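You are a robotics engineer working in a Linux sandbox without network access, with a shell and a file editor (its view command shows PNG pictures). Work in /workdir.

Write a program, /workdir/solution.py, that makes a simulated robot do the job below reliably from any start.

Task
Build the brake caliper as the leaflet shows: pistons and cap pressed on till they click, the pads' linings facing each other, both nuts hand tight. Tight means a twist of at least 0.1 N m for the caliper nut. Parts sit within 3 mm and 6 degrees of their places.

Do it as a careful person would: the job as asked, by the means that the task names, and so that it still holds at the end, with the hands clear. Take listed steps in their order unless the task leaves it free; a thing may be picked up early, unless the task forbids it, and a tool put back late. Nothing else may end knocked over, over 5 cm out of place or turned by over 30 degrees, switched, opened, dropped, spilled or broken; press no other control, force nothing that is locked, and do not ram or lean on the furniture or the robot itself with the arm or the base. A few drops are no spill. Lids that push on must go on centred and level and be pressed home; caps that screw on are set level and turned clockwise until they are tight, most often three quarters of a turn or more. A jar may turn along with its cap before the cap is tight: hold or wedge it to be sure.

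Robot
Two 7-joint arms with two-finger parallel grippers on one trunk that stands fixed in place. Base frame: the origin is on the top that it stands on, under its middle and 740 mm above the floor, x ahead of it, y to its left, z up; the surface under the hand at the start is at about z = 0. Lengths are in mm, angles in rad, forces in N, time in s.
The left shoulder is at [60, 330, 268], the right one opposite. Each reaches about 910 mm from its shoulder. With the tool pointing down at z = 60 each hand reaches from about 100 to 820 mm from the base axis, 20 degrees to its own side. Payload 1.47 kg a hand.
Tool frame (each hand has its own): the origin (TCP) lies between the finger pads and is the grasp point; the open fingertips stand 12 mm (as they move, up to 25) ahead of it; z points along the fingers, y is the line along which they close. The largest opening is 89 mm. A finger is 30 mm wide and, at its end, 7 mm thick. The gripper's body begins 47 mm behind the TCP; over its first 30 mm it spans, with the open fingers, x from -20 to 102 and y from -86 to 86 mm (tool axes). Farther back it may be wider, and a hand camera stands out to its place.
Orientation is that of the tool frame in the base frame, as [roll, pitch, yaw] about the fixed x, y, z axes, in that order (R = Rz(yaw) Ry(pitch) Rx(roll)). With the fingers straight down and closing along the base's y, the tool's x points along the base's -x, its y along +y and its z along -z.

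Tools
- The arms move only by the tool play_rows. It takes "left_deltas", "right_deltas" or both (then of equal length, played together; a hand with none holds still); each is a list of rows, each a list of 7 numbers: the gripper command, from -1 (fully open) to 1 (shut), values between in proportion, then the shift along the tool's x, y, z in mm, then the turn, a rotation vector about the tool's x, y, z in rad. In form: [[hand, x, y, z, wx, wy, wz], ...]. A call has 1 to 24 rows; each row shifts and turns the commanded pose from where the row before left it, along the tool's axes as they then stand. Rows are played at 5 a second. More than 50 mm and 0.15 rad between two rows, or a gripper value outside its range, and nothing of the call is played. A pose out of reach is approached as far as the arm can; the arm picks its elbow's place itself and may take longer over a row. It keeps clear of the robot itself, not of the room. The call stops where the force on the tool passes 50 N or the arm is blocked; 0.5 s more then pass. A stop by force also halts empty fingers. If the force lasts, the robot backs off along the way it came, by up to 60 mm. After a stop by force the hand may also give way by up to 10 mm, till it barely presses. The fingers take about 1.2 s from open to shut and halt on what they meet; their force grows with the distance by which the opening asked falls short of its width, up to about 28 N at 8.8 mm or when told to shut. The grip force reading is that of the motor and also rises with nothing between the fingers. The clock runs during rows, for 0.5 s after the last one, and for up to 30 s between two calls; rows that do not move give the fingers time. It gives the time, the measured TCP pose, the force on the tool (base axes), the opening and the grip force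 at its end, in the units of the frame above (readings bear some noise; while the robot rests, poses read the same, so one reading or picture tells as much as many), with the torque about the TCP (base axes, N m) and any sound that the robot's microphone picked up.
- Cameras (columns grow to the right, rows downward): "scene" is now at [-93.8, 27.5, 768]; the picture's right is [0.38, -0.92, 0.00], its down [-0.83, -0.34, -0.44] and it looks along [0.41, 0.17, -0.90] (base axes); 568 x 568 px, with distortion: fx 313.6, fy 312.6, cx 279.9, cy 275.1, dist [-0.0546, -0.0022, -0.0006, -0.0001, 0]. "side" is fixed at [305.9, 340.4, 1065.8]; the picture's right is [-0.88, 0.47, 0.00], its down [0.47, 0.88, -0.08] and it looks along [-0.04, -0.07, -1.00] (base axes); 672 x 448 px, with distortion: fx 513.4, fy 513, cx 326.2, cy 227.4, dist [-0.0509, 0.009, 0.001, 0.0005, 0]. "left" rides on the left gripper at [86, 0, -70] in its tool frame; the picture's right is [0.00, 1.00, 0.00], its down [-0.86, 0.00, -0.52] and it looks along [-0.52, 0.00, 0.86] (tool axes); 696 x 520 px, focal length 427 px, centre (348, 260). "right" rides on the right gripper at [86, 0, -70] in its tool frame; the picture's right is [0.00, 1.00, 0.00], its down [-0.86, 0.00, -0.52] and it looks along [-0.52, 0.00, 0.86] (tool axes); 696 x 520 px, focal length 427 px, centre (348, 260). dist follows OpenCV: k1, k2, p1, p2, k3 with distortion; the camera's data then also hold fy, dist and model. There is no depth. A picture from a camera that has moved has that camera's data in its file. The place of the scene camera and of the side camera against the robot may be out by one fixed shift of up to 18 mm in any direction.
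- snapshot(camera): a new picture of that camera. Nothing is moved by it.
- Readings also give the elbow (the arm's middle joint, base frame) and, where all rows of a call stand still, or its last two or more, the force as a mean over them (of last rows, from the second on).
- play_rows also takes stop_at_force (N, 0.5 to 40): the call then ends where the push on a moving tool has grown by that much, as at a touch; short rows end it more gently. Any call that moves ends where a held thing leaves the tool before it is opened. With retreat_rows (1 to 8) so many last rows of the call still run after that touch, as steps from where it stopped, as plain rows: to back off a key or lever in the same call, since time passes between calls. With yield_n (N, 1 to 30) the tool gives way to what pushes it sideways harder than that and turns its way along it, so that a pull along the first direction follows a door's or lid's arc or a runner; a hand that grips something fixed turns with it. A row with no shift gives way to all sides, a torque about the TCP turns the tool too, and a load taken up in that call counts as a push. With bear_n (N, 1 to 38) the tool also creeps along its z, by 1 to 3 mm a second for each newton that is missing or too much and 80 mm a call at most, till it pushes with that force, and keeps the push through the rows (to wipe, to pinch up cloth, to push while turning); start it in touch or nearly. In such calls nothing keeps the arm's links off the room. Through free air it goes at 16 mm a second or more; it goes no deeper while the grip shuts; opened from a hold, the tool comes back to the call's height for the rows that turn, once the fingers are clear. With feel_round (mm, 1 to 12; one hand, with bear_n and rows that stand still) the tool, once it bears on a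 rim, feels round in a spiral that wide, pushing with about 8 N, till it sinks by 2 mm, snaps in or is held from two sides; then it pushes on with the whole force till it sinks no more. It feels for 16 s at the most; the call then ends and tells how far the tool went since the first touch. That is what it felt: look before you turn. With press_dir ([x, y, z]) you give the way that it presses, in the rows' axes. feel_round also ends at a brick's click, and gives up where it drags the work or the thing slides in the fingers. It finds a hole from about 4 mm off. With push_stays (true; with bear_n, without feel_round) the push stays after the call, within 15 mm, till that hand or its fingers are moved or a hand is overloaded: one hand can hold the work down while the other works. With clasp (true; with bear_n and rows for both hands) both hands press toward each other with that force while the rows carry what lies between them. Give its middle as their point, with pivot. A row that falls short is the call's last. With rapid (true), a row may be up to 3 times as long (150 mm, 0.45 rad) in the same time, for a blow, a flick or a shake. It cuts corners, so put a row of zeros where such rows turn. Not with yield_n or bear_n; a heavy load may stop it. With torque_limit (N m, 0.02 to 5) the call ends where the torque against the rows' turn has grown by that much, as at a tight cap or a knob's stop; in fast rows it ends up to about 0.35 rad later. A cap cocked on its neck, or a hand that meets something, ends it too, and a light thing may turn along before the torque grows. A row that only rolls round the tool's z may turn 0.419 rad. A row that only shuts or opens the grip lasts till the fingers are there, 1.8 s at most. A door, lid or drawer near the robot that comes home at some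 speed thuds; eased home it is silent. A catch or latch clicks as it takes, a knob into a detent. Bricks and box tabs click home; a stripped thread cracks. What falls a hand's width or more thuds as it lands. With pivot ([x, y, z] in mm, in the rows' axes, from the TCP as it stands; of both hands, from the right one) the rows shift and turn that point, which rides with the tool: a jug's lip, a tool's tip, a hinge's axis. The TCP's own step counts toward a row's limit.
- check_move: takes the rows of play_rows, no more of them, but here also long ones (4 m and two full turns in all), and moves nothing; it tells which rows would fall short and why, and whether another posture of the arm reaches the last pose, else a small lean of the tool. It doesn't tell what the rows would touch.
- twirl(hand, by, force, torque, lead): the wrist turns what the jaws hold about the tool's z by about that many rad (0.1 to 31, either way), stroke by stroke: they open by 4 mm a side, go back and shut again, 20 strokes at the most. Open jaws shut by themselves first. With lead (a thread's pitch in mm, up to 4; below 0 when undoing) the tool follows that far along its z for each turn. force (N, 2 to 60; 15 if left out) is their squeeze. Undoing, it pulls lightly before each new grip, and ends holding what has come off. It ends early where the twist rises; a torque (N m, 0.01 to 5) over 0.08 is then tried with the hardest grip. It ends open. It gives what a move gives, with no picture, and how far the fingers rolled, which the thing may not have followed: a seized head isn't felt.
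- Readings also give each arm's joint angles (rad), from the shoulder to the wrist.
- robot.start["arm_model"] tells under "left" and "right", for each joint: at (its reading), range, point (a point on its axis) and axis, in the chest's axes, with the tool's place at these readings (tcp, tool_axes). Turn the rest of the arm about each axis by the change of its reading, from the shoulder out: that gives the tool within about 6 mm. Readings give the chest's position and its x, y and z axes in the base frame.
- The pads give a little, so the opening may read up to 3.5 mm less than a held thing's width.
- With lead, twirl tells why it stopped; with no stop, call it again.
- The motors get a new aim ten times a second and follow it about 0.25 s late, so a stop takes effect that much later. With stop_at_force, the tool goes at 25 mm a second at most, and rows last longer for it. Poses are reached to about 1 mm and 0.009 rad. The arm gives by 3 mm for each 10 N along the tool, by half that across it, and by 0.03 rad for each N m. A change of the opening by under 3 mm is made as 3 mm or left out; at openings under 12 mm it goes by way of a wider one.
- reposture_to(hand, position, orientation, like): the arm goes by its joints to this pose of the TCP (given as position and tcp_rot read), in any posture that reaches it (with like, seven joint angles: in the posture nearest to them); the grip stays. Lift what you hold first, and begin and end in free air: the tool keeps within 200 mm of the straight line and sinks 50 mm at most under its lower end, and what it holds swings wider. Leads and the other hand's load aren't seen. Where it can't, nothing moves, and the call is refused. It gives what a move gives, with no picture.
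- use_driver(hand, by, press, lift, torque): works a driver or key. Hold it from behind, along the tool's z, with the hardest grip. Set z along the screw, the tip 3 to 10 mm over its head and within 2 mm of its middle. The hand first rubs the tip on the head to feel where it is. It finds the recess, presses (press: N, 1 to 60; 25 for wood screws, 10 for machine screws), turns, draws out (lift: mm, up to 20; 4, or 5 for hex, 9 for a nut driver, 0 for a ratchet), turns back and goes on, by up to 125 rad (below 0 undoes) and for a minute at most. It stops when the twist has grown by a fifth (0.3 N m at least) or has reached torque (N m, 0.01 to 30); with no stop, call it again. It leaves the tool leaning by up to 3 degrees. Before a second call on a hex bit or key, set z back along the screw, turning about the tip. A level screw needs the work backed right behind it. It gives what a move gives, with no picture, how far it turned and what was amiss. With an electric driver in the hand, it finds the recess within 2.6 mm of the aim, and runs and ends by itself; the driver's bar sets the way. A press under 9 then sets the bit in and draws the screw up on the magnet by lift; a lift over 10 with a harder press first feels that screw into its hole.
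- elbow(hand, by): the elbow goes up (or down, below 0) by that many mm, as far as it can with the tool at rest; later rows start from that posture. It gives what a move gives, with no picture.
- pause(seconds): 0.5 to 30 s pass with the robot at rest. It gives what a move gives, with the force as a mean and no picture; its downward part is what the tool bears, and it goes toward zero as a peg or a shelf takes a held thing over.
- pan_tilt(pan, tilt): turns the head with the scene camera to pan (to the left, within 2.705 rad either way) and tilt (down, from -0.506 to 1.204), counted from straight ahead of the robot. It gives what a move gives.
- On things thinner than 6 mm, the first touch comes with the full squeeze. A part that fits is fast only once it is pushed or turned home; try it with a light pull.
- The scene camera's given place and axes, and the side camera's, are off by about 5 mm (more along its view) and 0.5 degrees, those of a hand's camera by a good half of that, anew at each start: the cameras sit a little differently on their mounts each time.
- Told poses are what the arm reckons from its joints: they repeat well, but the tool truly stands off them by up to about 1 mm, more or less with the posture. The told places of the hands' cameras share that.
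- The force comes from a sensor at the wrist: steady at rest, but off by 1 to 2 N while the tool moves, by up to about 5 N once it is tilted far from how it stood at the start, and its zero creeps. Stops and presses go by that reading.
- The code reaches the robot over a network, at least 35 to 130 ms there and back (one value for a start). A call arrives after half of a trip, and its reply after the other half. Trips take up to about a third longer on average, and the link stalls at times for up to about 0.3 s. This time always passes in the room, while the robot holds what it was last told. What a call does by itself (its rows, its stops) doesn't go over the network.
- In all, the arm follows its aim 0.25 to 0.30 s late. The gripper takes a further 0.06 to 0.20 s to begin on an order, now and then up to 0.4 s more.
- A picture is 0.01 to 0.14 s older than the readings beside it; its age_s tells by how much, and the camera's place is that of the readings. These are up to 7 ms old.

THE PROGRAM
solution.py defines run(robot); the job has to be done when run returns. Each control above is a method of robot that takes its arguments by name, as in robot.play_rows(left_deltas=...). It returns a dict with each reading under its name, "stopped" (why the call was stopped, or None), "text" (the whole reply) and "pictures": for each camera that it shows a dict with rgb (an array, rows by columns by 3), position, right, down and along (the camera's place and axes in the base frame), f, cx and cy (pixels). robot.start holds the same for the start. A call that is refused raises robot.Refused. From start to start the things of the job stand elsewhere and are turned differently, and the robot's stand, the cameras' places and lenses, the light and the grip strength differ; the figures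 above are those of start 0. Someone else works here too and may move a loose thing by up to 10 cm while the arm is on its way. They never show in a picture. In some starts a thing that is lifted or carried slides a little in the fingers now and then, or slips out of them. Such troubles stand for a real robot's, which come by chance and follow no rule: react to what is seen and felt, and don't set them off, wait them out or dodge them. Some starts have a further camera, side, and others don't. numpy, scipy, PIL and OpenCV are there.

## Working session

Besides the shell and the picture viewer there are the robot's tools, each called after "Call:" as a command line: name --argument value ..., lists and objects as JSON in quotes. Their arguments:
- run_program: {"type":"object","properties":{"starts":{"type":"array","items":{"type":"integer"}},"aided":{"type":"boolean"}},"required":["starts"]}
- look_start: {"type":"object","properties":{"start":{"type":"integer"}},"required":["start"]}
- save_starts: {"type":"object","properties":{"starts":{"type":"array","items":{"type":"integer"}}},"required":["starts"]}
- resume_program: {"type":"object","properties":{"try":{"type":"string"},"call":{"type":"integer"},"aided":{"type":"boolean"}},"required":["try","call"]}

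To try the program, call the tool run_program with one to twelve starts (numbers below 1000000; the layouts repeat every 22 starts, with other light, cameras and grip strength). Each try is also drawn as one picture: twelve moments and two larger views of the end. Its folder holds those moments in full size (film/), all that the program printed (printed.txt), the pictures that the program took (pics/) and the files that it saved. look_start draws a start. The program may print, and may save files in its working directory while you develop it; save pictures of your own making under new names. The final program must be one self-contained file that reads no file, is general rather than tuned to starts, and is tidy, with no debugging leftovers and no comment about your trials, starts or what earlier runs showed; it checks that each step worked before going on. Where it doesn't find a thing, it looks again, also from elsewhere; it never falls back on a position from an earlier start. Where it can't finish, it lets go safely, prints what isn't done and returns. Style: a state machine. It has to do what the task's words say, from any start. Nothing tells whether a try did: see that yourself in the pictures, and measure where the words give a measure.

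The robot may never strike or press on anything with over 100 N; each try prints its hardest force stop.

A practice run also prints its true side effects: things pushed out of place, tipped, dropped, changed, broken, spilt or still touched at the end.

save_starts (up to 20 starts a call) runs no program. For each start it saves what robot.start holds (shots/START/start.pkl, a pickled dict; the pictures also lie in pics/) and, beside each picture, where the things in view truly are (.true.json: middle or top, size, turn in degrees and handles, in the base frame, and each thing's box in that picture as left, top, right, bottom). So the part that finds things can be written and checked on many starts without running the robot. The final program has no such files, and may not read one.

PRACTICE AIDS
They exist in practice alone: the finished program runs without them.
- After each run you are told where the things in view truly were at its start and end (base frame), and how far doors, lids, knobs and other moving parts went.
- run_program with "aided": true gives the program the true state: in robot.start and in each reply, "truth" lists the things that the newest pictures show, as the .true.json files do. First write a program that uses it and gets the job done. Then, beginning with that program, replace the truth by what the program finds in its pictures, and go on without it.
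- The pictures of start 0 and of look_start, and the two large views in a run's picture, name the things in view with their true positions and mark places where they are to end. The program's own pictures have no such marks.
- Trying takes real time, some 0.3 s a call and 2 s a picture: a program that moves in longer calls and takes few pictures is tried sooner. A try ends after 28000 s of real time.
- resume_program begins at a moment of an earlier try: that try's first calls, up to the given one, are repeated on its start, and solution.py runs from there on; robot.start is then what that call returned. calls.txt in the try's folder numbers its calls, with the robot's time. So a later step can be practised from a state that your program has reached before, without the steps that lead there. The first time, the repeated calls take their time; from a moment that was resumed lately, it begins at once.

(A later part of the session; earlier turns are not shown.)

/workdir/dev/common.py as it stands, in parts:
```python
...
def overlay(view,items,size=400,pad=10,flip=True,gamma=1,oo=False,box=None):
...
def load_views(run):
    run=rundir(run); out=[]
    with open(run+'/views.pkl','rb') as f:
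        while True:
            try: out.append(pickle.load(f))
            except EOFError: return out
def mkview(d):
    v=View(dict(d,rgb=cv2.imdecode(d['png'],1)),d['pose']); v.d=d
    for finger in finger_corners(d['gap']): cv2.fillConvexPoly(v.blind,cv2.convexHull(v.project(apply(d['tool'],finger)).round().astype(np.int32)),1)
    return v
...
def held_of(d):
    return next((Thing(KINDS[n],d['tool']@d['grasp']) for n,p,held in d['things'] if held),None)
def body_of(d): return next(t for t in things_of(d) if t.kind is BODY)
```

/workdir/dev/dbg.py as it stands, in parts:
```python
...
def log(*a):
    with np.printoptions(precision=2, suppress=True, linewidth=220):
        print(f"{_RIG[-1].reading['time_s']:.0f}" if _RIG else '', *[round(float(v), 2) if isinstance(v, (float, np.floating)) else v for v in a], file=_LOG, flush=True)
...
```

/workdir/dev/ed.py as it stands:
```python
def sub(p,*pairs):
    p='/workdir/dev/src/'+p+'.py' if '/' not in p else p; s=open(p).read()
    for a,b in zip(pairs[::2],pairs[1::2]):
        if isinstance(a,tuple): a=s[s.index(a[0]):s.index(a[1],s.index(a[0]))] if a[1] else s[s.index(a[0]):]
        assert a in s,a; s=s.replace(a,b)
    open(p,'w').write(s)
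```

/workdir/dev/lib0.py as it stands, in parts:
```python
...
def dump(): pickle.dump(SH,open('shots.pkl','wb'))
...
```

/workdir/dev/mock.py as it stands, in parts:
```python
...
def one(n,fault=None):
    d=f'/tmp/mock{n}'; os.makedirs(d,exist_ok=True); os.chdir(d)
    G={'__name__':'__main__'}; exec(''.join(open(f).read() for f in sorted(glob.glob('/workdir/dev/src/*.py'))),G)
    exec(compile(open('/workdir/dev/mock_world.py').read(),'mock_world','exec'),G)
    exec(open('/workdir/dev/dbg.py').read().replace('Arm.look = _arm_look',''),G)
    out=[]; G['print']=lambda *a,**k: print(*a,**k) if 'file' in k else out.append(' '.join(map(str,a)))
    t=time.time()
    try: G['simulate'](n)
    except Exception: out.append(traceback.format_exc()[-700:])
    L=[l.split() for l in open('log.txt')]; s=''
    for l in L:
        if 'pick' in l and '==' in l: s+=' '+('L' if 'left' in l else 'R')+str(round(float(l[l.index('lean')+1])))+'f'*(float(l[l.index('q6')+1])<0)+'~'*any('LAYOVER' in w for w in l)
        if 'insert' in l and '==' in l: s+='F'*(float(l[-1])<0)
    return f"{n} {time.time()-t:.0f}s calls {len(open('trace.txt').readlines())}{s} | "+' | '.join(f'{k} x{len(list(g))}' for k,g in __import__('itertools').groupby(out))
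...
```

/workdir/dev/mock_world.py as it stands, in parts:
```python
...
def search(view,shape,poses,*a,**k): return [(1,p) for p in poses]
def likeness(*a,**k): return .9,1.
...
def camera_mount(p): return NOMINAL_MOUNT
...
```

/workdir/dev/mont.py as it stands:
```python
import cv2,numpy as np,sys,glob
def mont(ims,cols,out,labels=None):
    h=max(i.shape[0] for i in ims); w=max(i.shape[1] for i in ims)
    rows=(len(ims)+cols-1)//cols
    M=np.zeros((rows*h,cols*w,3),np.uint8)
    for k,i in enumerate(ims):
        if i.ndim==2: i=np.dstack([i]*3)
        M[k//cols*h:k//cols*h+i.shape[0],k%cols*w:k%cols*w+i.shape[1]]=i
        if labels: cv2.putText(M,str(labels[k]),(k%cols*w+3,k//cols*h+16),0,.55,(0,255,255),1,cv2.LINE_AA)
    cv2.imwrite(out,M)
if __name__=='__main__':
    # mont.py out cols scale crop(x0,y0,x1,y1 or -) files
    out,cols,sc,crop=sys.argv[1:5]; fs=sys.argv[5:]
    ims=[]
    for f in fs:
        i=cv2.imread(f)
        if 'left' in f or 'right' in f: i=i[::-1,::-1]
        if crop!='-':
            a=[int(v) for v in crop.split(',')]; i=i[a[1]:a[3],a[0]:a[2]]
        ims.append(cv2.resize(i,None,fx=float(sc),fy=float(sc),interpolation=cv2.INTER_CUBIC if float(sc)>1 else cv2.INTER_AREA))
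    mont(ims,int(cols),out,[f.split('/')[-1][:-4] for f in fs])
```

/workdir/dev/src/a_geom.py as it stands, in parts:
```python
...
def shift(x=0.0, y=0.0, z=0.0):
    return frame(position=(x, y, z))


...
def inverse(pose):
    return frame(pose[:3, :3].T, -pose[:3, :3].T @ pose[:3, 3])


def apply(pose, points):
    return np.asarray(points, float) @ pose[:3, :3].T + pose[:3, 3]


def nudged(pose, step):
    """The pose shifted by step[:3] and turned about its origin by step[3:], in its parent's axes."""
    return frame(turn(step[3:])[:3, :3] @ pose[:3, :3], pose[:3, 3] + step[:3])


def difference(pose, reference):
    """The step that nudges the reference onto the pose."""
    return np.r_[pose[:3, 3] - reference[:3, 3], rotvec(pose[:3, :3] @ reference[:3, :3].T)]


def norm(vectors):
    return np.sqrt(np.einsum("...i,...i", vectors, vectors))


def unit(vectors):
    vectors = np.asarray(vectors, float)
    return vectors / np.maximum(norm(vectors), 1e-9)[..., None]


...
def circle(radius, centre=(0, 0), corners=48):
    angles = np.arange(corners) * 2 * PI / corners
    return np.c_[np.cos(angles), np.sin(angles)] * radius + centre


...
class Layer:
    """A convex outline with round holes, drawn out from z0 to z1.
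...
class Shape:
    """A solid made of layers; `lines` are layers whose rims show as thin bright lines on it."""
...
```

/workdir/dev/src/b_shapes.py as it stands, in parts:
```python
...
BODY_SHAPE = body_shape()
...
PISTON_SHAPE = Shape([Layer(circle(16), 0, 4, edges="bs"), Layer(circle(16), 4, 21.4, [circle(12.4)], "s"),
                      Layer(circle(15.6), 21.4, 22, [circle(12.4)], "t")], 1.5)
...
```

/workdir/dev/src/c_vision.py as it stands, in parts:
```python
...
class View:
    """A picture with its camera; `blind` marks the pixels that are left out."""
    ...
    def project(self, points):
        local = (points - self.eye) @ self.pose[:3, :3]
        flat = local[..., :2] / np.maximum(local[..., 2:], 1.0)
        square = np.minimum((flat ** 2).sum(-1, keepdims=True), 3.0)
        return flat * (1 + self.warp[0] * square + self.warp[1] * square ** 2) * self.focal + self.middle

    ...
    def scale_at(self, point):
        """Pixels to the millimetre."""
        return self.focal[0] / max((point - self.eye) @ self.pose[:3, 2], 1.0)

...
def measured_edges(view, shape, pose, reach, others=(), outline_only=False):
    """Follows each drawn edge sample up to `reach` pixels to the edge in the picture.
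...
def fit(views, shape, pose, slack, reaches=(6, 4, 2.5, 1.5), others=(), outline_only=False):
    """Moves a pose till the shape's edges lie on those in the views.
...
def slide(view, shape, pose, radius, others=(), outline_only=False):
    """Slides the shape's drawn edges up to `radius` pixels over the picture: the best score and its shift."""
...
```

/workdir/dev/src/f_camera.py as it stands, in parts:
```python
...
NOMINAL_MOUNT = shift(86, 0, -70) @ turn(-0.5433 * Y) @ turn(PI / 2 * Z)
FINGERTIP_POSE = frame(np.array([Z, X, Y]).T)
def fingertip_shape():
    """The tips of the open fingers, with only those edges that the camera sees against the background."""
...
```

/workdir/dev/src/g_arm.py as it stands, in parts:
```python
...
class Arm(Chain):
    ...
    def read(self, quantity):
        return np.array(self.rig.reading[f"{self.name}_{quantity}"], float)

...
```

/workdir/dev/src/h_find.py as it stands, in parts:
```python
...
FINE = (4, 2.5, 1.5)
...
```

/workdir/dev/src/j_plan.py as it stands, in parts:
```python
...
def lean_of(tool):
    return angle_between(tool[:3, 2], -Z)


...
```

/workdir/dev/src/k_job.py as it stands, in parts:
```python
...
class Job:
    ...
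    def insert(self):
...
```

```bash
cd /workdir/dev; cat > /tmp/t2.py <<'E'
import sys,json; sys.path.insert(0,'/workdir/dev')
from common import *
from multiprocessing import Pool
def DP(a, b): return difference(a, b) * [1, 1, 1, 57.3, 57.3, 57.3]
files={}
for p in glob.glob('/workdir/shots/*/pics/*_left.png')+glob.glob('/workdir/shots/*/pics/*_right.png')+glob.glob('/workdir/runs/*/pics/000_left.png')+glob.glob('/workdir/runs/*/pics/000_right.png'):
    n=int(_re.search(r'(\d+)/pics',p).group(1)) if False else int(__import__('re').search(r'(\d+)[^/]*/pics',p.replace('_start','/')).group(1))
    files.setdefault((n,p.split('_')[-1][:-4]),p)
def one(k):
    p=files[k]; j=json.load(open(p[:-4]+'.json')); pic=dict(j,rgb=cv2.imread(p)[:,:,::-1].copy())
    view,tips=View(pic,NOMINAL_MOUNT),fingertip_shape(); axes=NOMINAL_MOUNT[:3,:3]
    res=[]
    for depth in range(-18,19):
        s,o=slide(view,tips,shift(*axes[:,2]*depth)@FINGERTIP_POSE,45,outline_only=True)
        pose=shift(*axes@[*o/view.scale_at(5*Z+axes[:,2]*depth),depth])@FINGERTIP_POSE
        pose=fit([view],tips,pose,[4,4,4,.01,.01,.01],outline_only=True)
        m=FINGERTIP_POSE@inverse(pose)@NOMINAL_MOUNT
        res.append((likeness(view,tips,pose,outline_only=True)[0],s,depth,(inverse(NOMINAL_MOUNT)@m)[:3,3]))
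    best=max(res,key=lambda r:r[0]); sec=max([r for r in res if norm(r[3]-best[3])>1.5],key=lambda r:r[0]); bs=max(res,key=lambda r:r[1])
    old=(inverse(NOMINAL_MOUNT)@camera_mount(pic))[:3,3]
    return k,best,sec,bs,old
if __name__=='__main__':
    R=Pool(2).map(one,sorted(files))
    pickle.dump(R,open('/tmp/mounts.pkl','wb'))
    A=np.array([r[1][3] for r in R]); print(len(R),'mean',A.mean(0),'std',A.std(0),'min',A.min(0),'max',A.max(0))
    for k,best,sec,bs,old in R:
        if norm(old-best[3])>0.6 or best[0]-sec[0]<0.08 or norm(bs[3]-best[3])>0.6: print(k,'best %.2f'%best[0],best[3],'sec %.2f'%sec[0],sec[3],'slide %.2f'%bs[1],bs[3],'old',old)
E
time python3 /tmp/t2.py
```

```text
160 mean [-0.07  0.13  0.59] std [1.74 1.67 3.1 ] min [-5.16 -4.01 -7.64] max [5.16 3.37 8.86]
(309, 'left') best 0.98 [-1.46  1.15  8.86] sec 0.60 [-10.01  -9.43 -12.47] slide 0.89 [-1.45  1.16  8.86] old [ 0.51 -0.45  3.58]
real	2m28.270s
user	4m43.896s
sys	0m3.320s
```

```bash
cd /workdir/dev; python3 - <<'E'
from ed import sub
sub('f_camera','FINGERTIP_POSE, 30, outline_only=True)\n              for depth in range(-7, 8)}','FINGERTIP_POSE, 45, outline_only=True)\n              for depth in range(-16, 17)}',
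 'view.scale_at(5 * Z), depth]','view.scale_at(5 * Z + axes[:, 2] * depth), depth]')
E
cat > /tmp/t1.py <<'E'
import sys; sys.path.insert(0,'/workdir/dev')
from common import *
ims=[]
for s,ids in ((316,(9,10,11,25,26,27)),(304,(9,10,11))):
  V=load_views((30,s))
  for i in ids:
    d=V[i]; v=mkview(d); b=body_of(V[i+1]); items=[(BODY_SHAPE,b.pose)]
    h=held_of(d)
    if h: items.append((h.shape,h.pose))
    ims.append(overlay(v,items,size=600,box=(198,130,498,400)))
mont(ims,3,'/workdir/v/a.png')
E
python3 /tmp/t1.py
```

```text
(no output)
```

View /workdir/v/a.png

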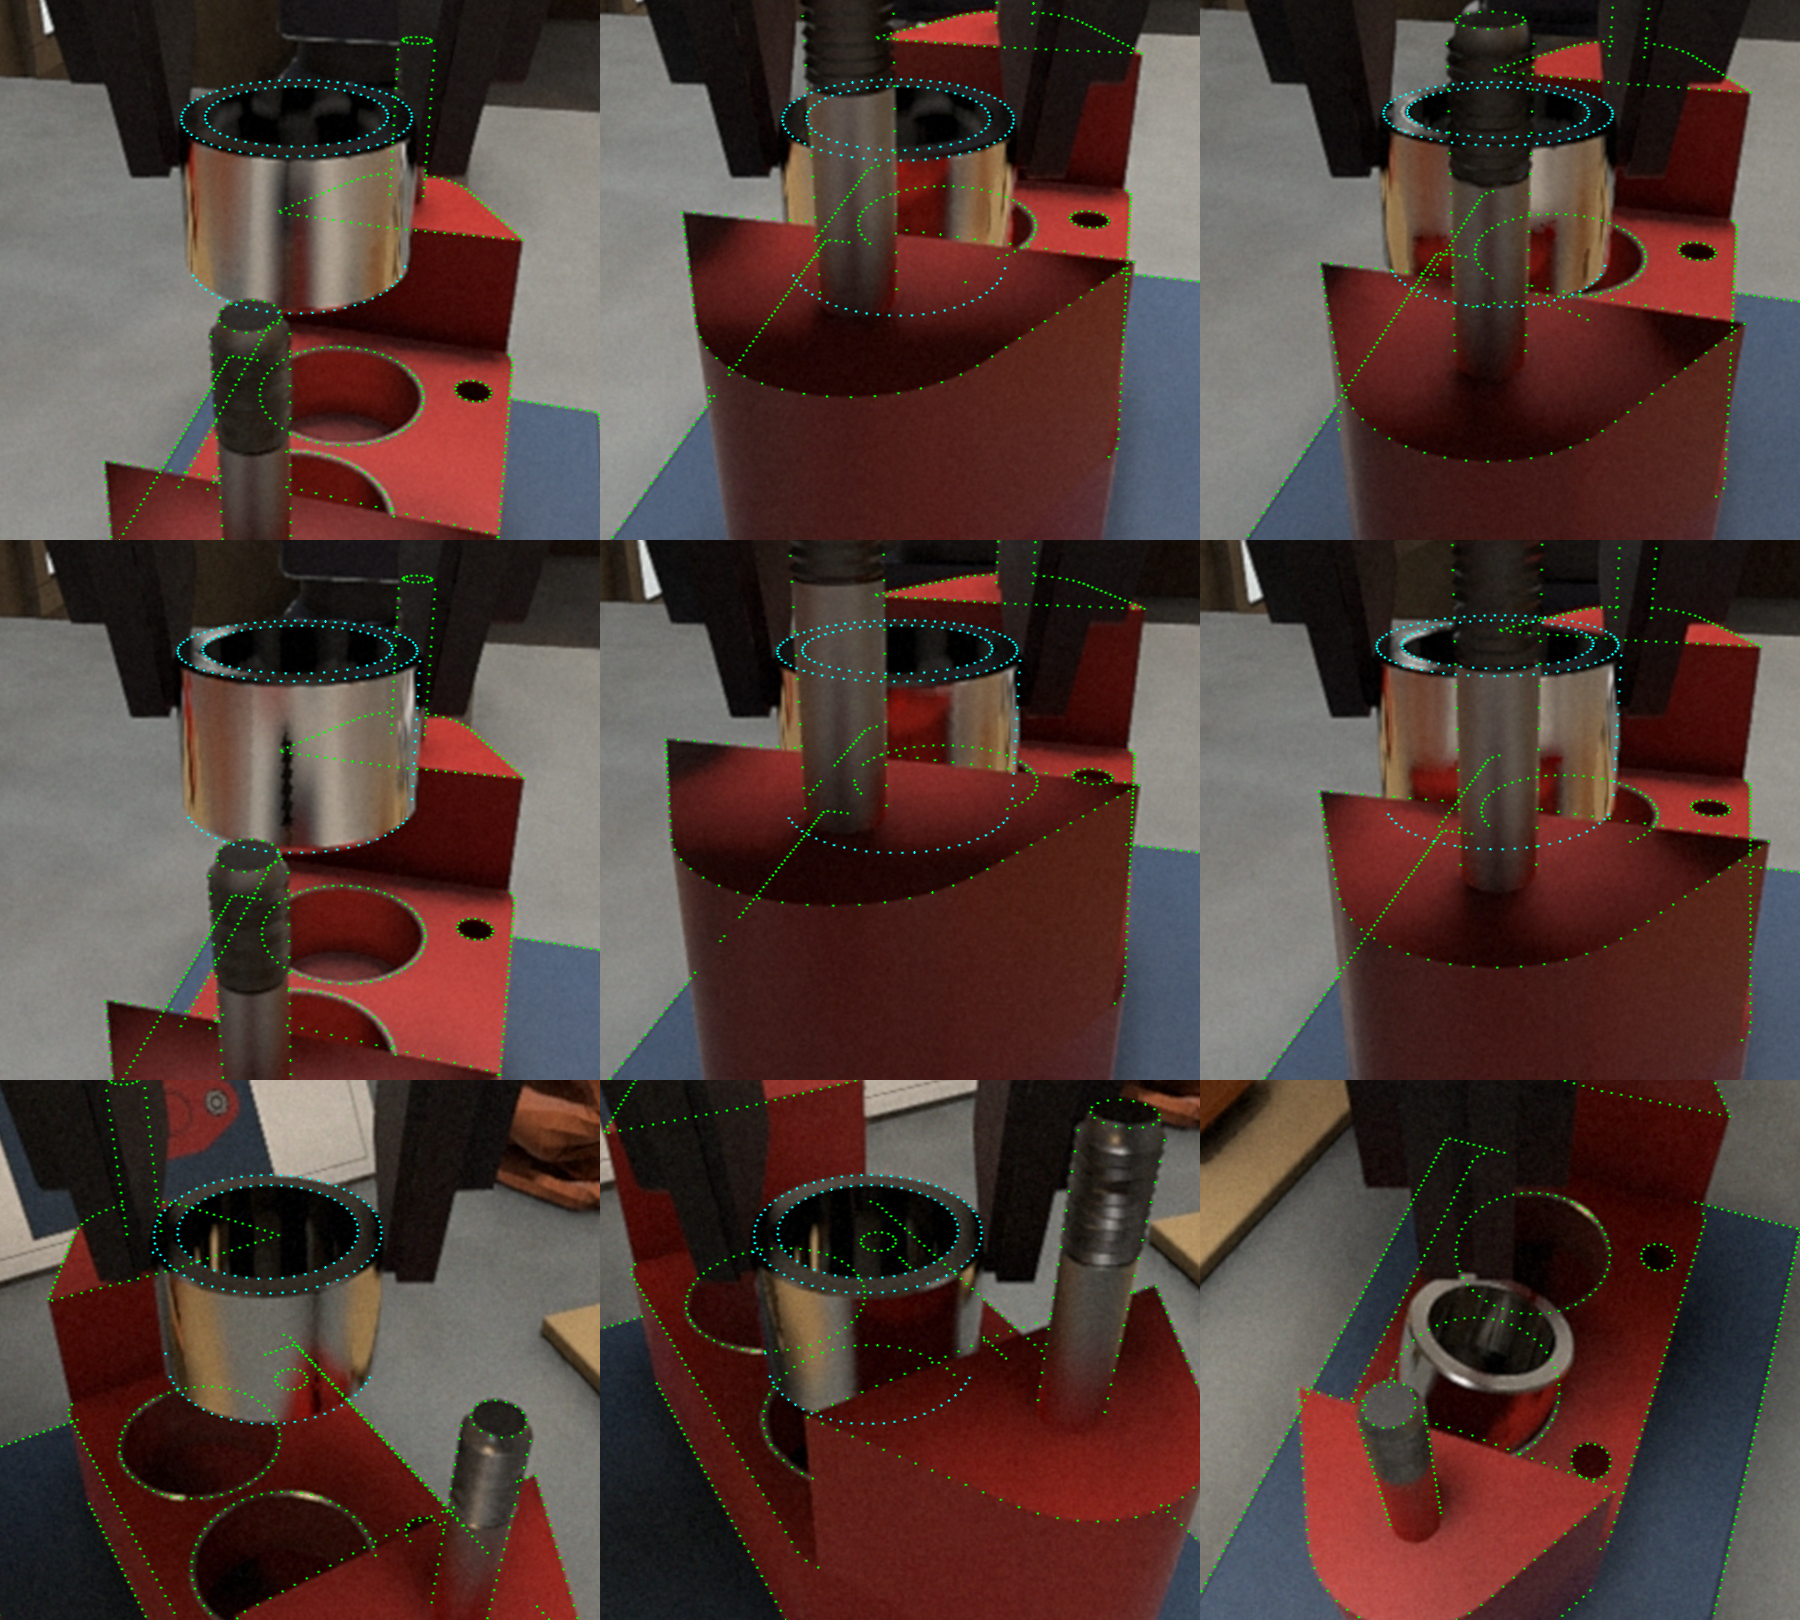

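```bash
cd /workdir/dev; cat > /tmp/t3.py <<'E'
import sys,re; sys.path.insert(0,'/workdir/dev')
from common import *
out=[]
for run in sorted(glob.glob('/workdir/runs/02[3-9]_*')+glob.glob('/workdir/runs/030_*')):
    if not os.path.exists(run+'/views.pkl'): continue
    V=load_views(run); L=open(run+'/log.txt').read().split('\n')
    for k,l in enumerate(L):
        m=re.match(r'v(\d+) \d+ == pick (.*?) cpu',l)
        if not m or 'LAYOVER' in l: continue
        i=int(m.group(1))
        if i+2>=len(V) or not held_of(V[i+1]) or not held_of(V[i+2]): continue
        nums=lambda s:np.array(re.findall(r'-?\d+\.\d*',s[s.index('['):s.index(']')]),float)
        g=nums(L[k+1]); rel=next((x for x in L[k+1:k+7] if 'release' in x),None)
        out.append(dict(run=run.split('/')[-1],kind=held_of(V[i+1]).kind.name,views=V[i:i+4],delta=g,rel=nums(rel) if rel else None,dt=int(rel.split()[0])-V[i+2]['t'] if rel else None))
pickle.dump(out,open('/tmp/held.pkl','wb'))
import collections; print(collections.Counter(o['kind'] for o in out))
E
python3 /tmp/t3.py
cat > /tmp/t4.py <<'E'
import sys,re; sys.path.insert(0,'/workdir/dev')
from common import *
H=pickle.load(open('/tmp/held.pkl','rb'))
def DP(a, b): return difference(a, b) * [1, 1, 1, 57.3, 57.3, 57.3]
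for o in H:
    if o['kind']!='piston': continue
    r=[]
    for d in o['views'][1:3]:
        v=View(dict(d,rgb=cv2.imdecode(d['png'],1)),inverse(d['tool'])@d['pose']); g=d['grasp']
        p=fit([v],PISTON_SHAPE,g,[3,.15,3,.01,.04,.02]); p=fit([v],PISTON_SHAPE,p,[3,.15,3,.01,.04,.02],FINE)
        ahead=unit(d['tool'][:3,0]*[1,1,0])
        r+=[(d['tool'][:3,:3]@(p-g)[:3,3])@ahead, DP(p,g)[4], likeness(v,PISTON_SHAPE,p)[0]-likeness(v,PISTON_SHAPE,g)[0]]
    if o['dt'] is None or o['dt']>6.9 or abs(r[0])>0.6:
      print(o['run'],'lean %.0f'%np.degrees(lean_of(d['tool'])),o['delta'][[0,2,4]],'free',np.array(r),'rel',None if o['rel'] is None else np.array([o['rel'][:3]@ahead,o['rel'][:3]@np.cross(Z,ahead),o['dt']]))
    o['r']=r
R=np.array([o['r'] for o in H if 'r' in o]); print(len(R),R.mean(0),R.std(0))
E
python3 /tmp/t4.py
```

```text
Counter({'piston': 70, 'pin': 59, 'nut': 57, 'pad with its lining up': 29, 'pad with its lining down': 29, 'outer half': 29, 'cap': 28})
023_start228 lean 10 [-0.03  0.69  0.53] free [-1.71 -0.69  0.02 -1.1  -0.52  0.04] rel [-0.12 -0.3   3.8 ]
023_start228 lean 0 [-0.04  0.43  0.53] free [-1.65 -1.17  0.01 -1.77 -1.2   0.05] rel [0.1  0.31 3.6 ]
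023_start231 lean 11 [-0.01  0.63 -0.84] free [-2.18 -2.01  0.06 -1.86 -1.6   0.03] rel [1.14 0.08 6.1 ]
023_start231 lean 0 [0.   0.4  0.32] free [-0.92 -0.69  0.   -0.26 -0.26 -0.  ] rel [0.07 0.28 3.7 ]
023_start232 lean 1 [-0.01 -0.03  0.41] free [-1.47 -1.05  0.03 -1.47 -1.1   0.03] rel [ 1.17 -0.45  6.8 ]
023_start237 lean 0 [-0.03  0.13  0.32] free [-0.87 -0.64  0.03 -1.43 -1.02  0.  ] rel [ 0.32 -0.12  3.6 ]
023_start237 lean 1 [-0.03  0.26  0.76] free [-0.81 -0.62  0.   -1.19 -0.86 -0.02] rel [ 0.15 -0.46  4.3 ]
023_start238 lean 10 [-0.02 -0.64  0.67] free [-3.41 -1.35  0.05 -3.67 -1.38  0.09] rel [ 0.44 -0.04  3.2 ]
023_start242 lean 0 [-0.03 -0.11  0.29] free [-1.17 -0.92 -0.   -0.67 -0.52  0.  ] rel [-0.22 -0.08  3.7 ]
023_start242 lean 20 [ 0.01 -0.64  0.24] free [-1.97 -0.74  0.04  0.1   0.05  0.  ] rel [-0.12  0.71  8.1 ]
023_start246 lean 0 [ 0.   -0.16  0.12] free [-1.84 -1.27  0.02 -0.31 -0.22 -0.01] rel [ 0.3  -0.03  3.9 ]
023_start246 lean 1 [-0.02  0.31  0.51] free [-0.72 -0.52  0.01 -0.84 -0.65  0.02] rel [ 1.54 -0.14  5.7 ]
023_start258 lean 9 [-0.02  0.29  1.29] free [-2.49 -2.15  0.06 -2.41 -2.18  0.03] rel [ 1.44 -0.35  6.2 ]
023_start258 lean 1 [-0.01  0.06  0.57] free [-1.1  -0.88  0.04 -1.07 -0.86  0.03] rel [0.32 0.24 3.8 ]
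029_start264 lean 0 [ 0.01 -0.05 -0.03] free [-1.43 -0.97  0.   -0.71 -0.43  0.02] rel [ 1.35 -0.13  6.3 ]
029_start264 lean 21 [-0.01  0.29 -0.62] free [-1.69 -2.02  0.03 -1.56 -1.6  -0.  ] rel [ 0.46 -0.08  8.6 ]
029_start266 lean 18 [0.   1.07 2.34] free [-1.28 -4.12 -0.03 -0.68 -0.85  0.  ] rel [ 0.48 -0.79  8.  ]
029_start266 lean 1 [-0.04 -0.23  1.21] free [-1.95 -1.32  0.01 -1.95 -1.24  0.02] rel [ 0.47 -0.01  4.3 ]
029_start267 lean 20 [-0.04  0.52  0.12] free [-2.41 -1.02  0.08  0.   -0.04  0.01] rel [0.59 0.11 4.5 ]
029_start267 lean 1 [-0.02  0.41  0.64] free [-0.95 -0.71  0.02 -1.82 -1.29  0.02] rel None
029_start269 lean 0 [-0.01  0.15  0.48] free [-1.96 -1.35  0.02 -1.41 -0.85  0.  ] rel [0.09 0.18 4.5 ]
029_start269 lean 20 [ 0.05 -0.74 -0.19] free [0.44 0.41 0.01 0.8  0.61 0.04] rel [-1.15 -0.48 21.5 ]
029_start271 lean 1 [-0.04  0.56  0.44] free [-1.17 -0.87  0.02 -2.45 -1.7   0.04] rel [ 1.08 -0.44  7.4 ]
029_start273 lean 9 [0.   0.58 0.49] free [-1.59 -1.57  0.01 -1.65 -1.54  0.03] rel [0.31 0.21 4.5 ]
029_start274 lean 9 [-0.02  0.31  1.  ] free [-1.48 -1.6   0.03 -1.59 -1.7  -0.02] rel [ 0.05 -0.1   3.8 ]
029_start274 lean 10 [-0.02 -0.07  0.44] free [-0.97 -0.41  0.01  0.02  0.01  0.  ] rel [-0.42 -0.09  4.4 ]
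029_start276 lean 0 [-0.    0.05  0.01] free [-1.85 -1.34  0.03 -1.83 -1.21  0.02] rel [-0.36 -0.16  4.3 ]
029_start276 lean 0 [-0.    0.41  0.15] free [-1.79 -1.19  0.02 -0.24 -0.17  0.  ] rel [0.1 0.1 3.7]
029_start277 lean 0 [-0.   -0.05  0.52] free [-0.99 -0.7   0.   -1.31 -0.92  0.01] rel [-0.49  0.09  5.8 ]
029_start277 lean 1 [-0.03 -0.27  0.85] free [-1.63 -1.14  0.02 -1.63 -1.06  0.02] rel [ 0.6  0.3 10.9]
029_start278 lean 0 [-0.01  0.06  0.72] free [-0.93 -0.58  0.05 -0.69 -0.47  0.01] rel [ 0.27 -0.33  5.2 ]
029_start278 lean 1 [-0.03  0.21  1.04] free [-1.75 -1.24  0.03 -1.43 -1.01  0.07] rel [-0.03 -0.14  3.8 ]
029_start279 lean 9 [-0.01  0.34  1.13] free [-1.51 -1.98  0.07 -1.48 -1.98  0.02] rel [ 0.7  -0.33 10.  ]
029_start279 lean 1 [-0.02  0.17  0.35] free [-1.75 -1.37 -0.   -2.04 -1.43  0.02] rel [ 0.36 -0.07  4.2 ]
029_start284 lean 31 [-0.04  0.63  0.96] free [-2.07 -0.48  0.06 -2.41 -0.59  0.  ] rel [ 2.43 -0.14  6.1 ]
029_start284 lean 0 [ 0.01 -0.41  0.61] free [ 0.29  0.2  -0.01 -0.31  2.13 -0.02] rel None
029_start284 lean 1 [-0.03  0.2   1.41] free [-2.45 -1.68  0.05 -2.69 -1.87  0.04] rel [ 1.78 -0.47  6.8 ]
030_start232 lean 0 [-0.04  0.68  0.88] free [-0.77 -0.55  0.03 -1.36 -1.09  0.03] rel [ 0.34 -0.01  3.9 ]
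030_start276 lean 0 [-0.02  0.22  0.38] free [-2.17 -1.44  0.02 -1.2  -0.84  0.02] rel [ 0.54 -0.08 26.3 ]
030_start276 lean 0 [ 0.03  0.61 -0.25] free [-0.92 -0.6   0.03  0.27  0.18  0.  ] rel [0.26 0.08 3.7 ]
030_start284 lean 30 [-0.02 -0.03  0.18] free [-3.64 -0.74  0.08 -1.36 -0.26 -0.01] rel [ 0.42 -0.11  4.1 ]
030_start284 lean 10 [-0.04 -0.29  0.49] free [-1.46 -0.86  0.07 -1.65 -0.83  0.05] rel [-0.11  0.07  3.8 ]
030_start292 lean 1 [ 0.01 -0.09  0.48] free [-2.   -1.27  0.   -2.16 -1.38 -0.01] rel [ 0.61  0.24 21.2 ]
030_start292 lean 10 [-0.04 -0.59  0.12] free [-0.7  -0.85  0.   -0.56 -0.66  0.02] rel [0.12 0.07 4.  ]
030_start298 lean 1 [-0.04  0.41  0.66] free [-1.47 -1.19  0.02 -1.69 -1.27  0.02] rel [-0.29 -0.13  4.4 ]
030_start303 lean 0 [-0.02 -0.3   0.19] free [-0.78 -0.58 -0.   -1.36 -1.02 -0.01] rel [-0.23 -0.03  4.1 ]
030_start303 lean 1 [-0.   -0.2   0.93] free [-2.24 -1.5  -0.   -2.61 -1.66  0.  ] rel [ 0.04 -0.01  4.4 ]
030_start304 lean 19 [-3.    5.02 -0.59] free [ 0.11  0.05 -0.02  2.01  0.81 -0.01] rel [-4.72  0.28 87.5 ]
030_start304 lean 7 [0.01 1.03 7.65] free [ 0.36  0.73 -0.01  1.25  0.8   0.01] rel [-3.39  0.43 31.1 ]
030_start304 lean 0 [-0.01  0.11  0.15] free [-0.69 -0.52  0.03 -2.57 -2.29  0.08] rel None
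030_start305 lean 9 [-0.02  0.12  1.49] free [-1.89 -1.8  -0.   -1.95 -1.87 -0.01] rel [ 1.25  0.19 23.3 ]
030_start305 lean 0 [-0.03 -0.31  0.7 ] free [-1.51 -1.06  0.02 -0.98 -0.68 -0.01] rel [-1.07  0.03  4.4 ]
030_start307 lean 9 [0.   0.38 0.9 ] free [-1.19 -1.43  0.01 -0.69 -0.71  0.  ] rel [-0.38  0.24  4.2 ]
030_start307 lean 10 [-0.04 -0.15 -0.01] free [-0.89 -0.75  0.01 -1.13 -0.94  0.01] rel [-0.26 -0.54  4.6 ]
030_start309 lean 6 [-0.   0.1  6. ] free [-1.97 -1.5   0.01 -1.99 -0.93  0.  ] rel [ 2.89 -0.15 61.7 ]
030_start309 lean 3 [ 0.01 -1.53  2.83] free [2.97 3.29 0.06 3.23 2.28 0.05] rel None
030_start309 lean 1 [-0.02  6.7   9.03] free [-0.43 -0.05 -0.02  0.08  0.83  0.01] rel None
030_start312 lean 1 [-0.03  0.51  0.72] free [-1.98 -1.53  0.02 -2.3  -1.67  0.02] rel [ 0.23 -0.32  7.6 ]
030_start312 lean 0 [-0.01  1.99 -0.04] free [-2.22 -1.83  0.03 -2.37 -1.67  0.03] rel [0.46 0.27 3.5 ]
030_start316 lean 29 [-2.99  3.99 -1.  ] free [-0.54 -1.04 -0.04  1.99  0.3   0.  ] rel None
030_start316 lean 33 [ 0.01 -0.82  3.21] free [ 0.04 -0.16 -0.01  1.17  0.37 -0.  ] rel None
030_start316 lean 0 [-0.02  0.07  0.54] free [-2.6  -1.69  0.08 -1.49 -1.   -0.01] rel [ 0.14 -0.41  4.2 ]
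030_start316 lean 20 [-0.02 -0.48  0.41] free [-1.47 -0.58  0.04 -0.6  -0.22  0.01] rel [ 0.09 -0.05  3.5 ]
70 [-1.25 -0.9   0.02 -0.99 -0.7   0.02] [0.97 0.87 0.03 1.19 0.87 0.02]
```

```bash
cd /workdir/dev; sed -n '/^class Layer/,$p' src/a_geom.py | head -110; cat > /tmp/t5.py <<'E'
import sys,re; sys.path.insert(0,'/workdir/dev')
from common import *
H=pickle.load(open('/tmp/held.pkl','rb'))
ims=[]
for o in [o for o in H if o['kind']=='piston'][::6][:12]:
    d=o['views'][1]; v=View(dict(d,rgb=cv2.imdecode(d['png'],1)),inverse(d['tool'])@d['pose'])
    ims.append(overlay(v,[(PISTON_SHAPE,d['grasp'])],size=480,pad=8,gamma=.7))
mont(ims,4,'/workdir/v/a.png')
E
python3 /tmp/t5.py
```

```text
class Layer:
    """A convex outline with round holes, drawn out from z0 to z1.

    `edges` names what shows in a picture: t(op rim), b(ottom rim), s(ides).
    """

    CELL = 0.25
    BORDER = 12.0

    def __init__(self, outline, z0, z1, holes=(), edges="tbs"):
        self.outline, self.z0, self.z1, self.holes, self.edges = outline, z0, z1, holes, edges
        self.corners = np.vstack([np.c_[outline, np.full(len(outline), z)] for z in (z0, z1)])
        self.cell = max(self.CELL, np.ptp(outline, axis=0).max() / 600)
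        self.corner = outline.min(0) - self.BORDER
        columns, rows = np.ceil((outline.max(0) + self.BORDER - self.corner) / self.cell).astype(int)
        mask = np.zeros((rows, columns), np.uint8)
        for contour, value in [(outline, 1)] + [(hole, 0) for hole in holes]:
            cv2.fillPoly(mask, [np.round((contour - self.corner) / self.cell * 16).astype(np.int32)], value, shift=4)
        outside, inside = (cv2.distanceTransform(m, cv2.DIST_L2, 5) for m in (1 - mask, mask))
        self.map = (outside - inside) * self.cell

    def across(self, points):
        cells = (points[..., :2] - self.corner) / self.cell
        kept = np.clip(cells, 0, np.array(self.map.shape[::-1]) - 1)
        index = (kept + 0.5).astype(int)
        return self.map[index[..., 1], index[..., 0]] + norm(cells - kept) * self.cell

    def distance(self, points):
        across = self.across(points)
        along = np.maximum(self.z0 - points[..., 2], points[..., 2] - self.z1)
        return np.where((across > 0) & (along > 0), np.hypot(across, along), np.maximum(across, along))

    def edge_samples(self, spacing):
        """Rows of point, tangent and the normals of the two faces that meet there."""
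        rows = []
        for contour in [self.outline] + [hole[::-1] for hole in self.holes]:
            sides = np.roll(contour, -1, 0) - contour
            tangents = np.c_[unit(sides), np.zeros(len(sides))]
            normals = np.cross(tangents, Z)
            ends = np.cumsum(norm(sides))
            count = max(16, int(ends[-1] / spacing))
            for at in (np.arange(count) + 0.5) * ends[-1] / count:
                i = np.searchsorted(ends, at)
                point = contour[i] + sides[i] - tangents[i, :2] * (ends[i] - at)
                for letter, z, face in (("t", self.z1, Z), ("b", self.z0, -Z)):
                    if letter in self.edges:
                        rows.append([[*point, z], tangents[i], normals[i], face])
            if contour is self.outline and "s" in self.edges:
                count = int((self.z1 - self.z0) / spacing)
                for i, k in itertools.product(range(len(contour)), range(count)):
                    z = self.z0 + (k + 0.5) * (self.z1 - self.z0) / count
                    rows.append([[*contour[i], z], Z, normals[i], normals[i - 1]])
        return np.array(rows).reshape(-1, 4, 3)


class Shape:
    """A solid made of layers; `lines` are layers whose rims show as thin bright lines on it."""

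    RAY_STEPS = np.array([0.8, 1.5, 2.5, 4, 6, 8.5, 11.5, 15, 19, 24, 30, 37, 45, 55, 70])

    def __init__(self, layers, spacing=2.0, lines=()):
        self.layers = layers
        corners = np.vstack([layer.corners for layer in layers])
        self.corners = corners[ConvexHull(corners).vertices]
        self.centre = (corners.min(0) + corners.max(0)) / 2
        self.radius = norm(corners - self.centre).max()
        self.cell = max(0.3, self.radius / 170)
        self.grid_corner = corners.min(0) - self.cell
        xs, ys, zs = (np.arange(low, high + 2 * self.cell, self.cell) for low, high in zip(self.grid_corner, corners.max(0)))
        self.solid = np.zeros((len(xs), len(ys), len(zs)), bool)
        for layer in layers:
            inside = layer.across(np.dstack(np.meshgrid(xs, ys, indexing="ij"))) < -0.8 * self.cell
            self.solid[:, :, (zs > layer.z0 + 0.6 * self.cell) & (zs < layer.z1 - 0.6 * self.cell)] |= inside[..., None]
        samples = [layer.edge_samples(spacing) for layer in [*layers, *lines]]
        self.is_line = np.concatenate([np.full(len(rows), i >= len(layers)) for i, rows in enumerate(samples)])
        self.points, self.tangents, self.face_a, self.face_b = np.vstack(samples).transpose(1, 0, 2)
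        self.is_crease = (self.face_a * self.face_b).sum(1) < 0.7
        beside = 0.7 * (self.face_a - self.face_b)
        protrudes = np.minimum(*(self.distance(self.points + k * beside) for k in (1, -1))) > -0.5
        self.keep(self.is_line | ~self.is_crease | protrudes)

    def keep(self, chosen):
        for name in ("points", "tangents", "face_a", "face_b", "is_line", "is_crease"):
            setattr(self, name, getattr(self, name)[chosen])

    def distance(self, points):
        return np.min([layer.distance(points) for layer in self.layers], axis=0)

    def hides(self, points, eye):
        """Which points lie behind the solid as seen from the eye (all in its own frame)."""
        along = points[:, None] + unit(eye - points)[:, None] * self.RAY_STEPS[:, None]
        cells = np.clip((along - self.grid_corner) / self.cell + 0.5, 0, np.array(self.solid.shape) - 1).astype(int)
        return self.solid[cells[..., 0], cells[..., 1], cells[..., 2]].any(1)

    def visible(self, eye, outline_only=False):
        """Indices of the edge samples that show from the eye."""
        sight = eye - self.points
        front_a, front_b = (sight * self.face_a).sum(1) > 0, (sight * self.face_b).sum(1) > 0
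        shown = front_a != front_b
        if not outline_only:
            shown |= self.is_crease & front_a
        index = np.flatnonzero(shown)
        return index[~self.hides(self.points[index], eye)]
```

View /workdir/v/a.png

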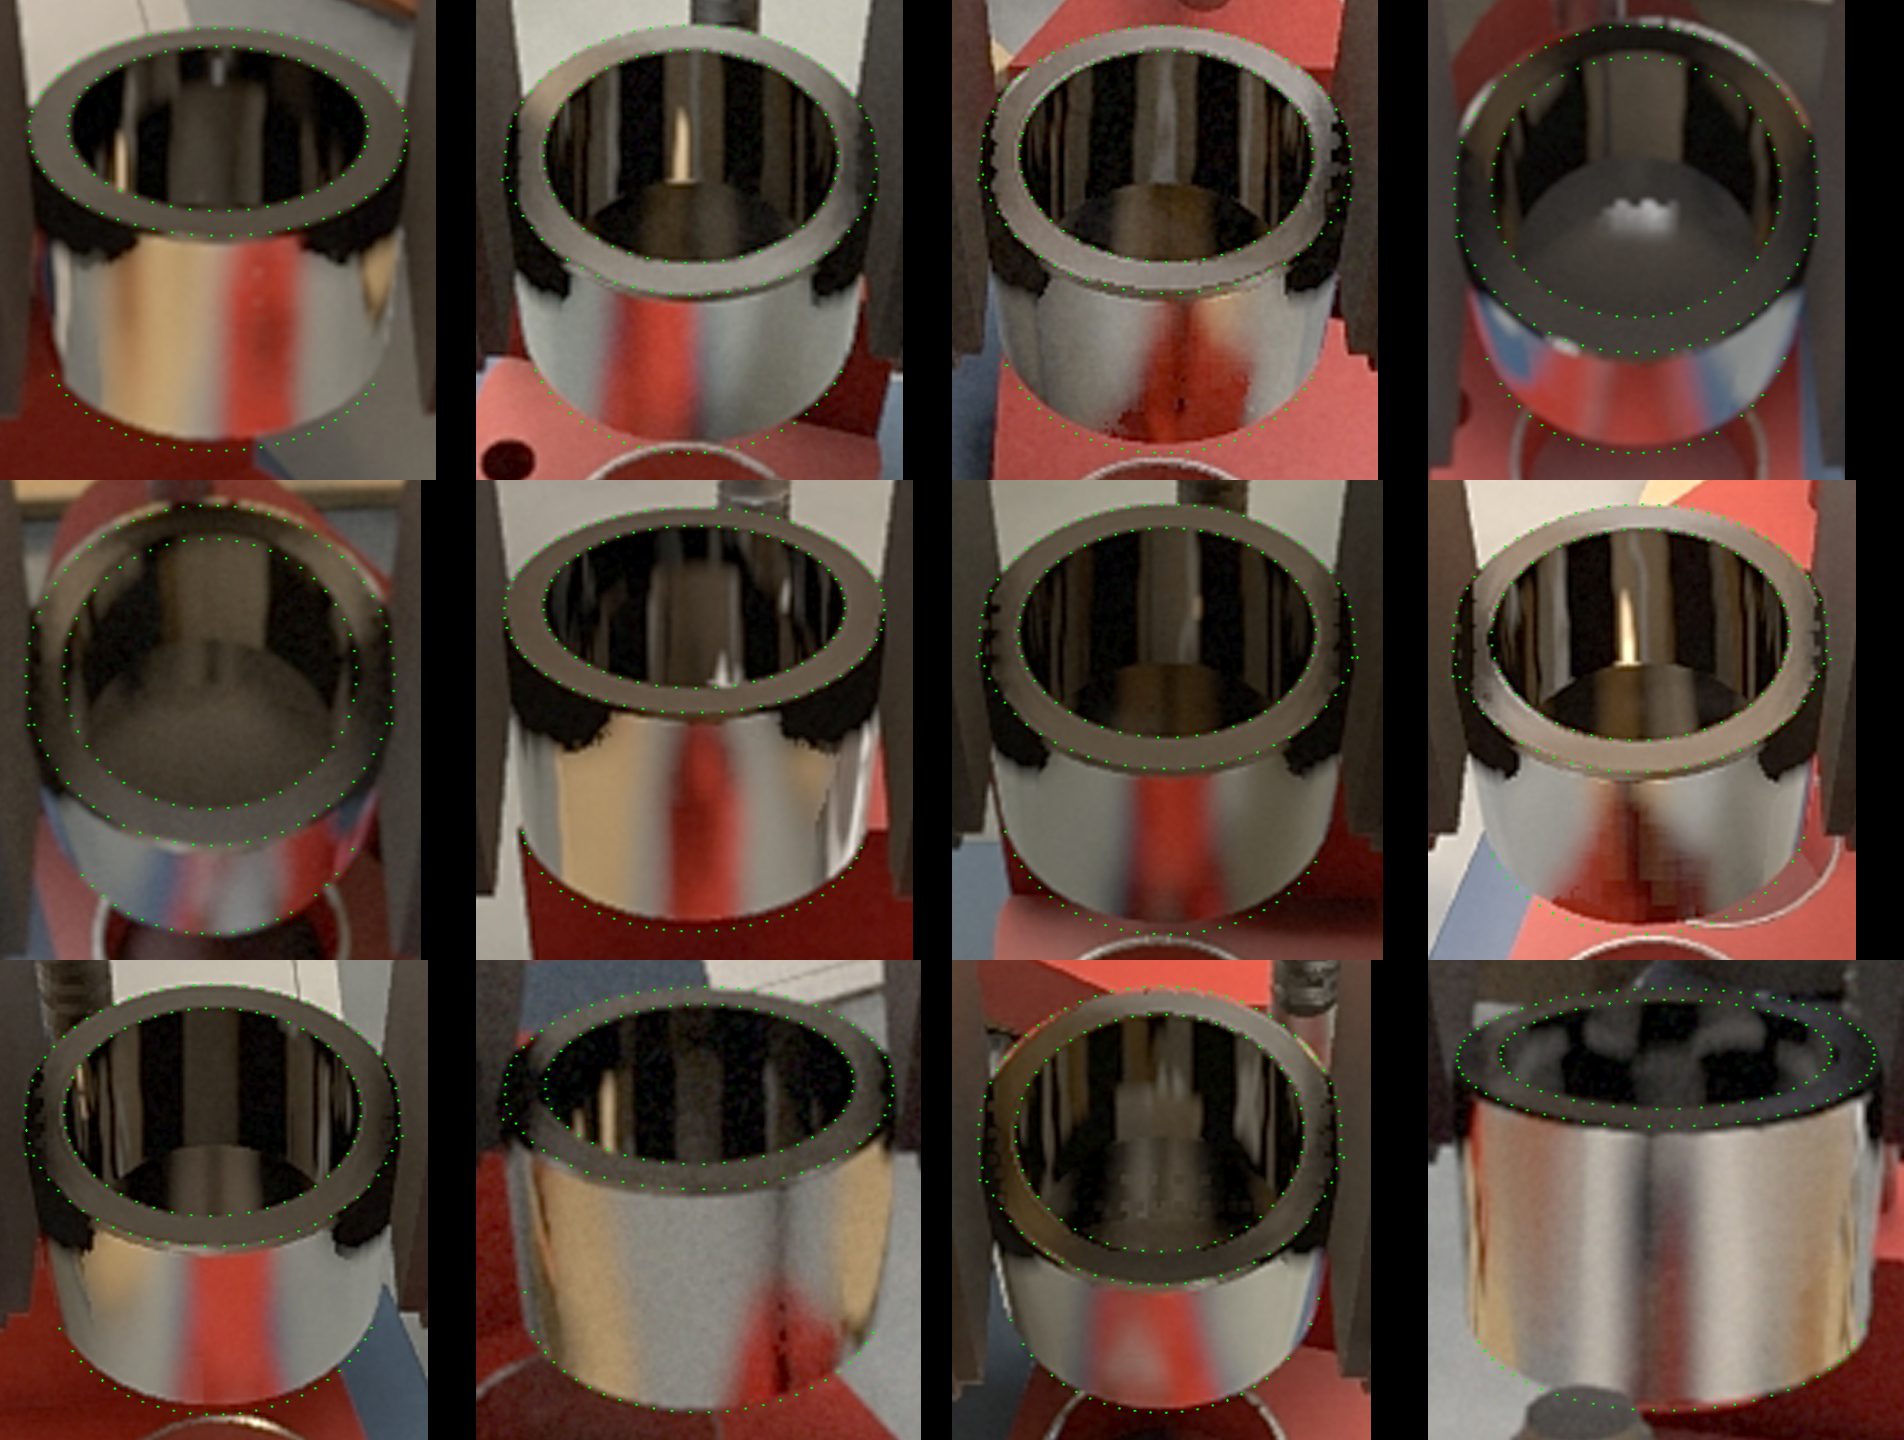

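```bash
cd /workdir/dev; cat > /tmp/t6.py <<'E'
import sys,re; sys.path.insert(0,'/workdir/dev')
from common import *
H=[o for o in pickle.load(open('/tmp/held.pkl','rb')) if o['kind']=='piston' and '309' not in o['run']]
def DP(a, b): return difference(a, b) * [1, 1, 1, 57.3, 57.3, 57.3]
def shape(zb,ro,ri): return Shape([Layer(circle(15),0,zb,edges="b"),Layer(circle(16), zb, 4, edges="bs"), Layer(circle(16), 4, 21.4, [circle(ri)], "s"),Layer(circle(ro), 21.4, 22, [circle(ri)], "t")], 1.5)
D=[]
for o in H:
    d=o['views'][1]
    if abs(o['delta'][4])>2.0 or (abs(o['delta'][2])>1.5 and abs(o['delta'][0])<2): continue
    g=nudged(d['grasp'],-o['delta']/[1,1,1,57.3,57.3,57.3])
    D.append((o,View(dict(d,rgb=cv2.imdecode(d['png'],1)),inverse(d['tool'])@d['pose']),g))
for par in ((1.0,15.6,12.4),(1.2,15.6,12.4),(1.2,15.6,12.5),(1.2,15.8,12.5),(1.5,15.6,12.5)):
    S=shape(*par); R=[]; res={}
    for o,v,g in D:
        d=o['views'][1]
        p=fit([v],S,g,[3,.15,3,.01,.04,.02]); p=fit([v],S,p,[3,.15,3,.01,.04,.02],FINE)
        ahead=unit(d['tool'][:3,0]*[1,1,0]); w=d['tool'][:3,:3]@(p-g)[:3,3]
        R.append([w@ahead,w[2],DP(p,g)[4],likeness(v,S,p)[0],np.degrees(np.arcsin(d['tool'][2,0]))])
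        pts,found,n,c=measured_edges(v,S,p,3)
        px=v.project(apply(p,pts)); out=v.project(apply(p,pts+.1*unit(pts*[1,1,0])))-px
        miss=((found-px)*n).sum(1)/((out*n).sum(1)*10); loc=apply(p,pts)-apply(p,pts*[0,0,1])
        for q,l,m,cc in zip(pts,loc,miss,c):
            if cc>.5: res.setdefault((round(q[2]),round(norm(q[:2])),'side' if abs(l[1])>.75*norm(l) else 'near' if l[0]>0 else 'far'),[]).append(m)
    R=np.array(R); print(par,len(R),'mean',R.mean(0),'std',R.std(0),'slope vs lean',np.polyfit(R[:,4],R[:,0],1)[0]*20)
    print('   ',{k:(len(x),round(float(np.median(x)),2)) for k,x in sorted(res.items()) if len(x)>30})
E
python3 /tmp/t6.py
```

```text
(1.0, 15.6, 12.4) 62 mean [-0.78 -0.6  -0.03  0.88 -1.74] std [ 0.55  0.62  0.5   0.05 10.69] slope vs lean 0.4568699987128294
    {(0, 15, 'near'): (163, -0.05), (1, 16, 'near'): (1075, -0.03), (1, 16, 'side'): (410, 0.04), (21, 16, 'side'): (103, -0.05), (22, 12, 'far'): (841, 0.04), (22, 12, 'near'): (830, 0.05), (22, 12, 'side'): (1457, 0.03), (22, 16, 'far'): (1062, -0.06), (22, 16, 'near'): (1070, -0.0), (22, 16, 'side'): (1840, -0.0)}
(1.2, 15.6, 12.4) 62 mean [-0.49 -0.41  0.15  0.88 -1.74] std [ 0.54  0.6   0.57  0.06 10.69] slope vs lean 0.42777884618258655
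    {(0, 15, 'near'): (678, 0.11), (0, 15, 'side'): (35, 0.11), (1, 16, 'near'): (1079, -0.03), (1, 16, 'side'): (413, 0.02), (21, 16, 'side'): (103, -0.1), (22, 12, 'far'): (841, 0.05), (22, 12, 'near'): (828, 0.05), (22, 12, 'side'): (1457, 0.0), (22, 16, 'far'): (1060, -0.05), (22, 16, 'near'): (1070, -0.01), (22, 16, 'side'): (1841, -0.02)}
(1.2, 15.6, 12.5) 62 mean [-0.58 -0.55  0.28  0.88 -1.74] std [ 0.54  0.62  0.6   0.06 10.69] slope vs lean 0.40076844390374455
    {(0, 15, 'near'): (691, 0.14), (0, 15, 'side'): (35, 0.14), (1, 16, 'near'): (1079, -0.01), (1, 16, 'side'): (415, 0.04), (21, 16, 'side'): (103, -0.07), (22, 12, 'far'): (862, 0.01), (22, 12, 'near'): (845, 0.0), (22, 12, 'side'): (1478, -0.05), (22, 16, 'far'): (1060, 0.01), (22, 16, 'near'): (1062, 0.04), (22, 16, 'side'): (1837, 0.01)}
(1.2, 15.8, 12.5) 62 mean [-0.64 -0.74  0.58  0.88 -1.74] std [ 0.54  0.63  0.75  0.06 10.69] slope vs lean 0.3594207459634088
    {(0, 15, 'near'): (692, 0.14), (0, 15, 'side'): (35, 0.16), (1, 16, 'near'): (1078, -0.01), (1, 16, 'side'): (418, 0.04), (21, 16, 'side'): (93, -0.04), (22, 12, 'far'): (863, 0.11), (22, 12, 'near'): (846, 0.07), (22, 12, 'side'): (1477, -0.02), (22, 16, 'far'): (1077, -0.04), (22, 16, 'near'): (1090, -0.02), (22, 16, 'side'): (1870, -0.09)}
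(1.5, 15.6, 12.5) 62 mean [-0.26 -0.32  0.48  0.88 -1.74] std [ 0.6   0.63  0.64  0.06 10.69] slope vs lean 0.45163189673818727
    {(0, 15, 'near'): (698, 0.01), (0, 15, 'side'): (62, 0.19), (2, 16, 'near'): (1076, 0.02), (2, 16, 'side'): (416, 0.02), (21, 16, 'side'): (103, -0.12), (22, 12, 'far'): (863, 0.02), (22, 12, 'near'): (844, -0.0), (22, 12, 'side'): (1480, -0.08), (22, 16, 'far'): (1059, 0.02), (22, 16, 'near'): (1059, 0.04), (22, 16, 'side'): (1841, -0.01)}
```

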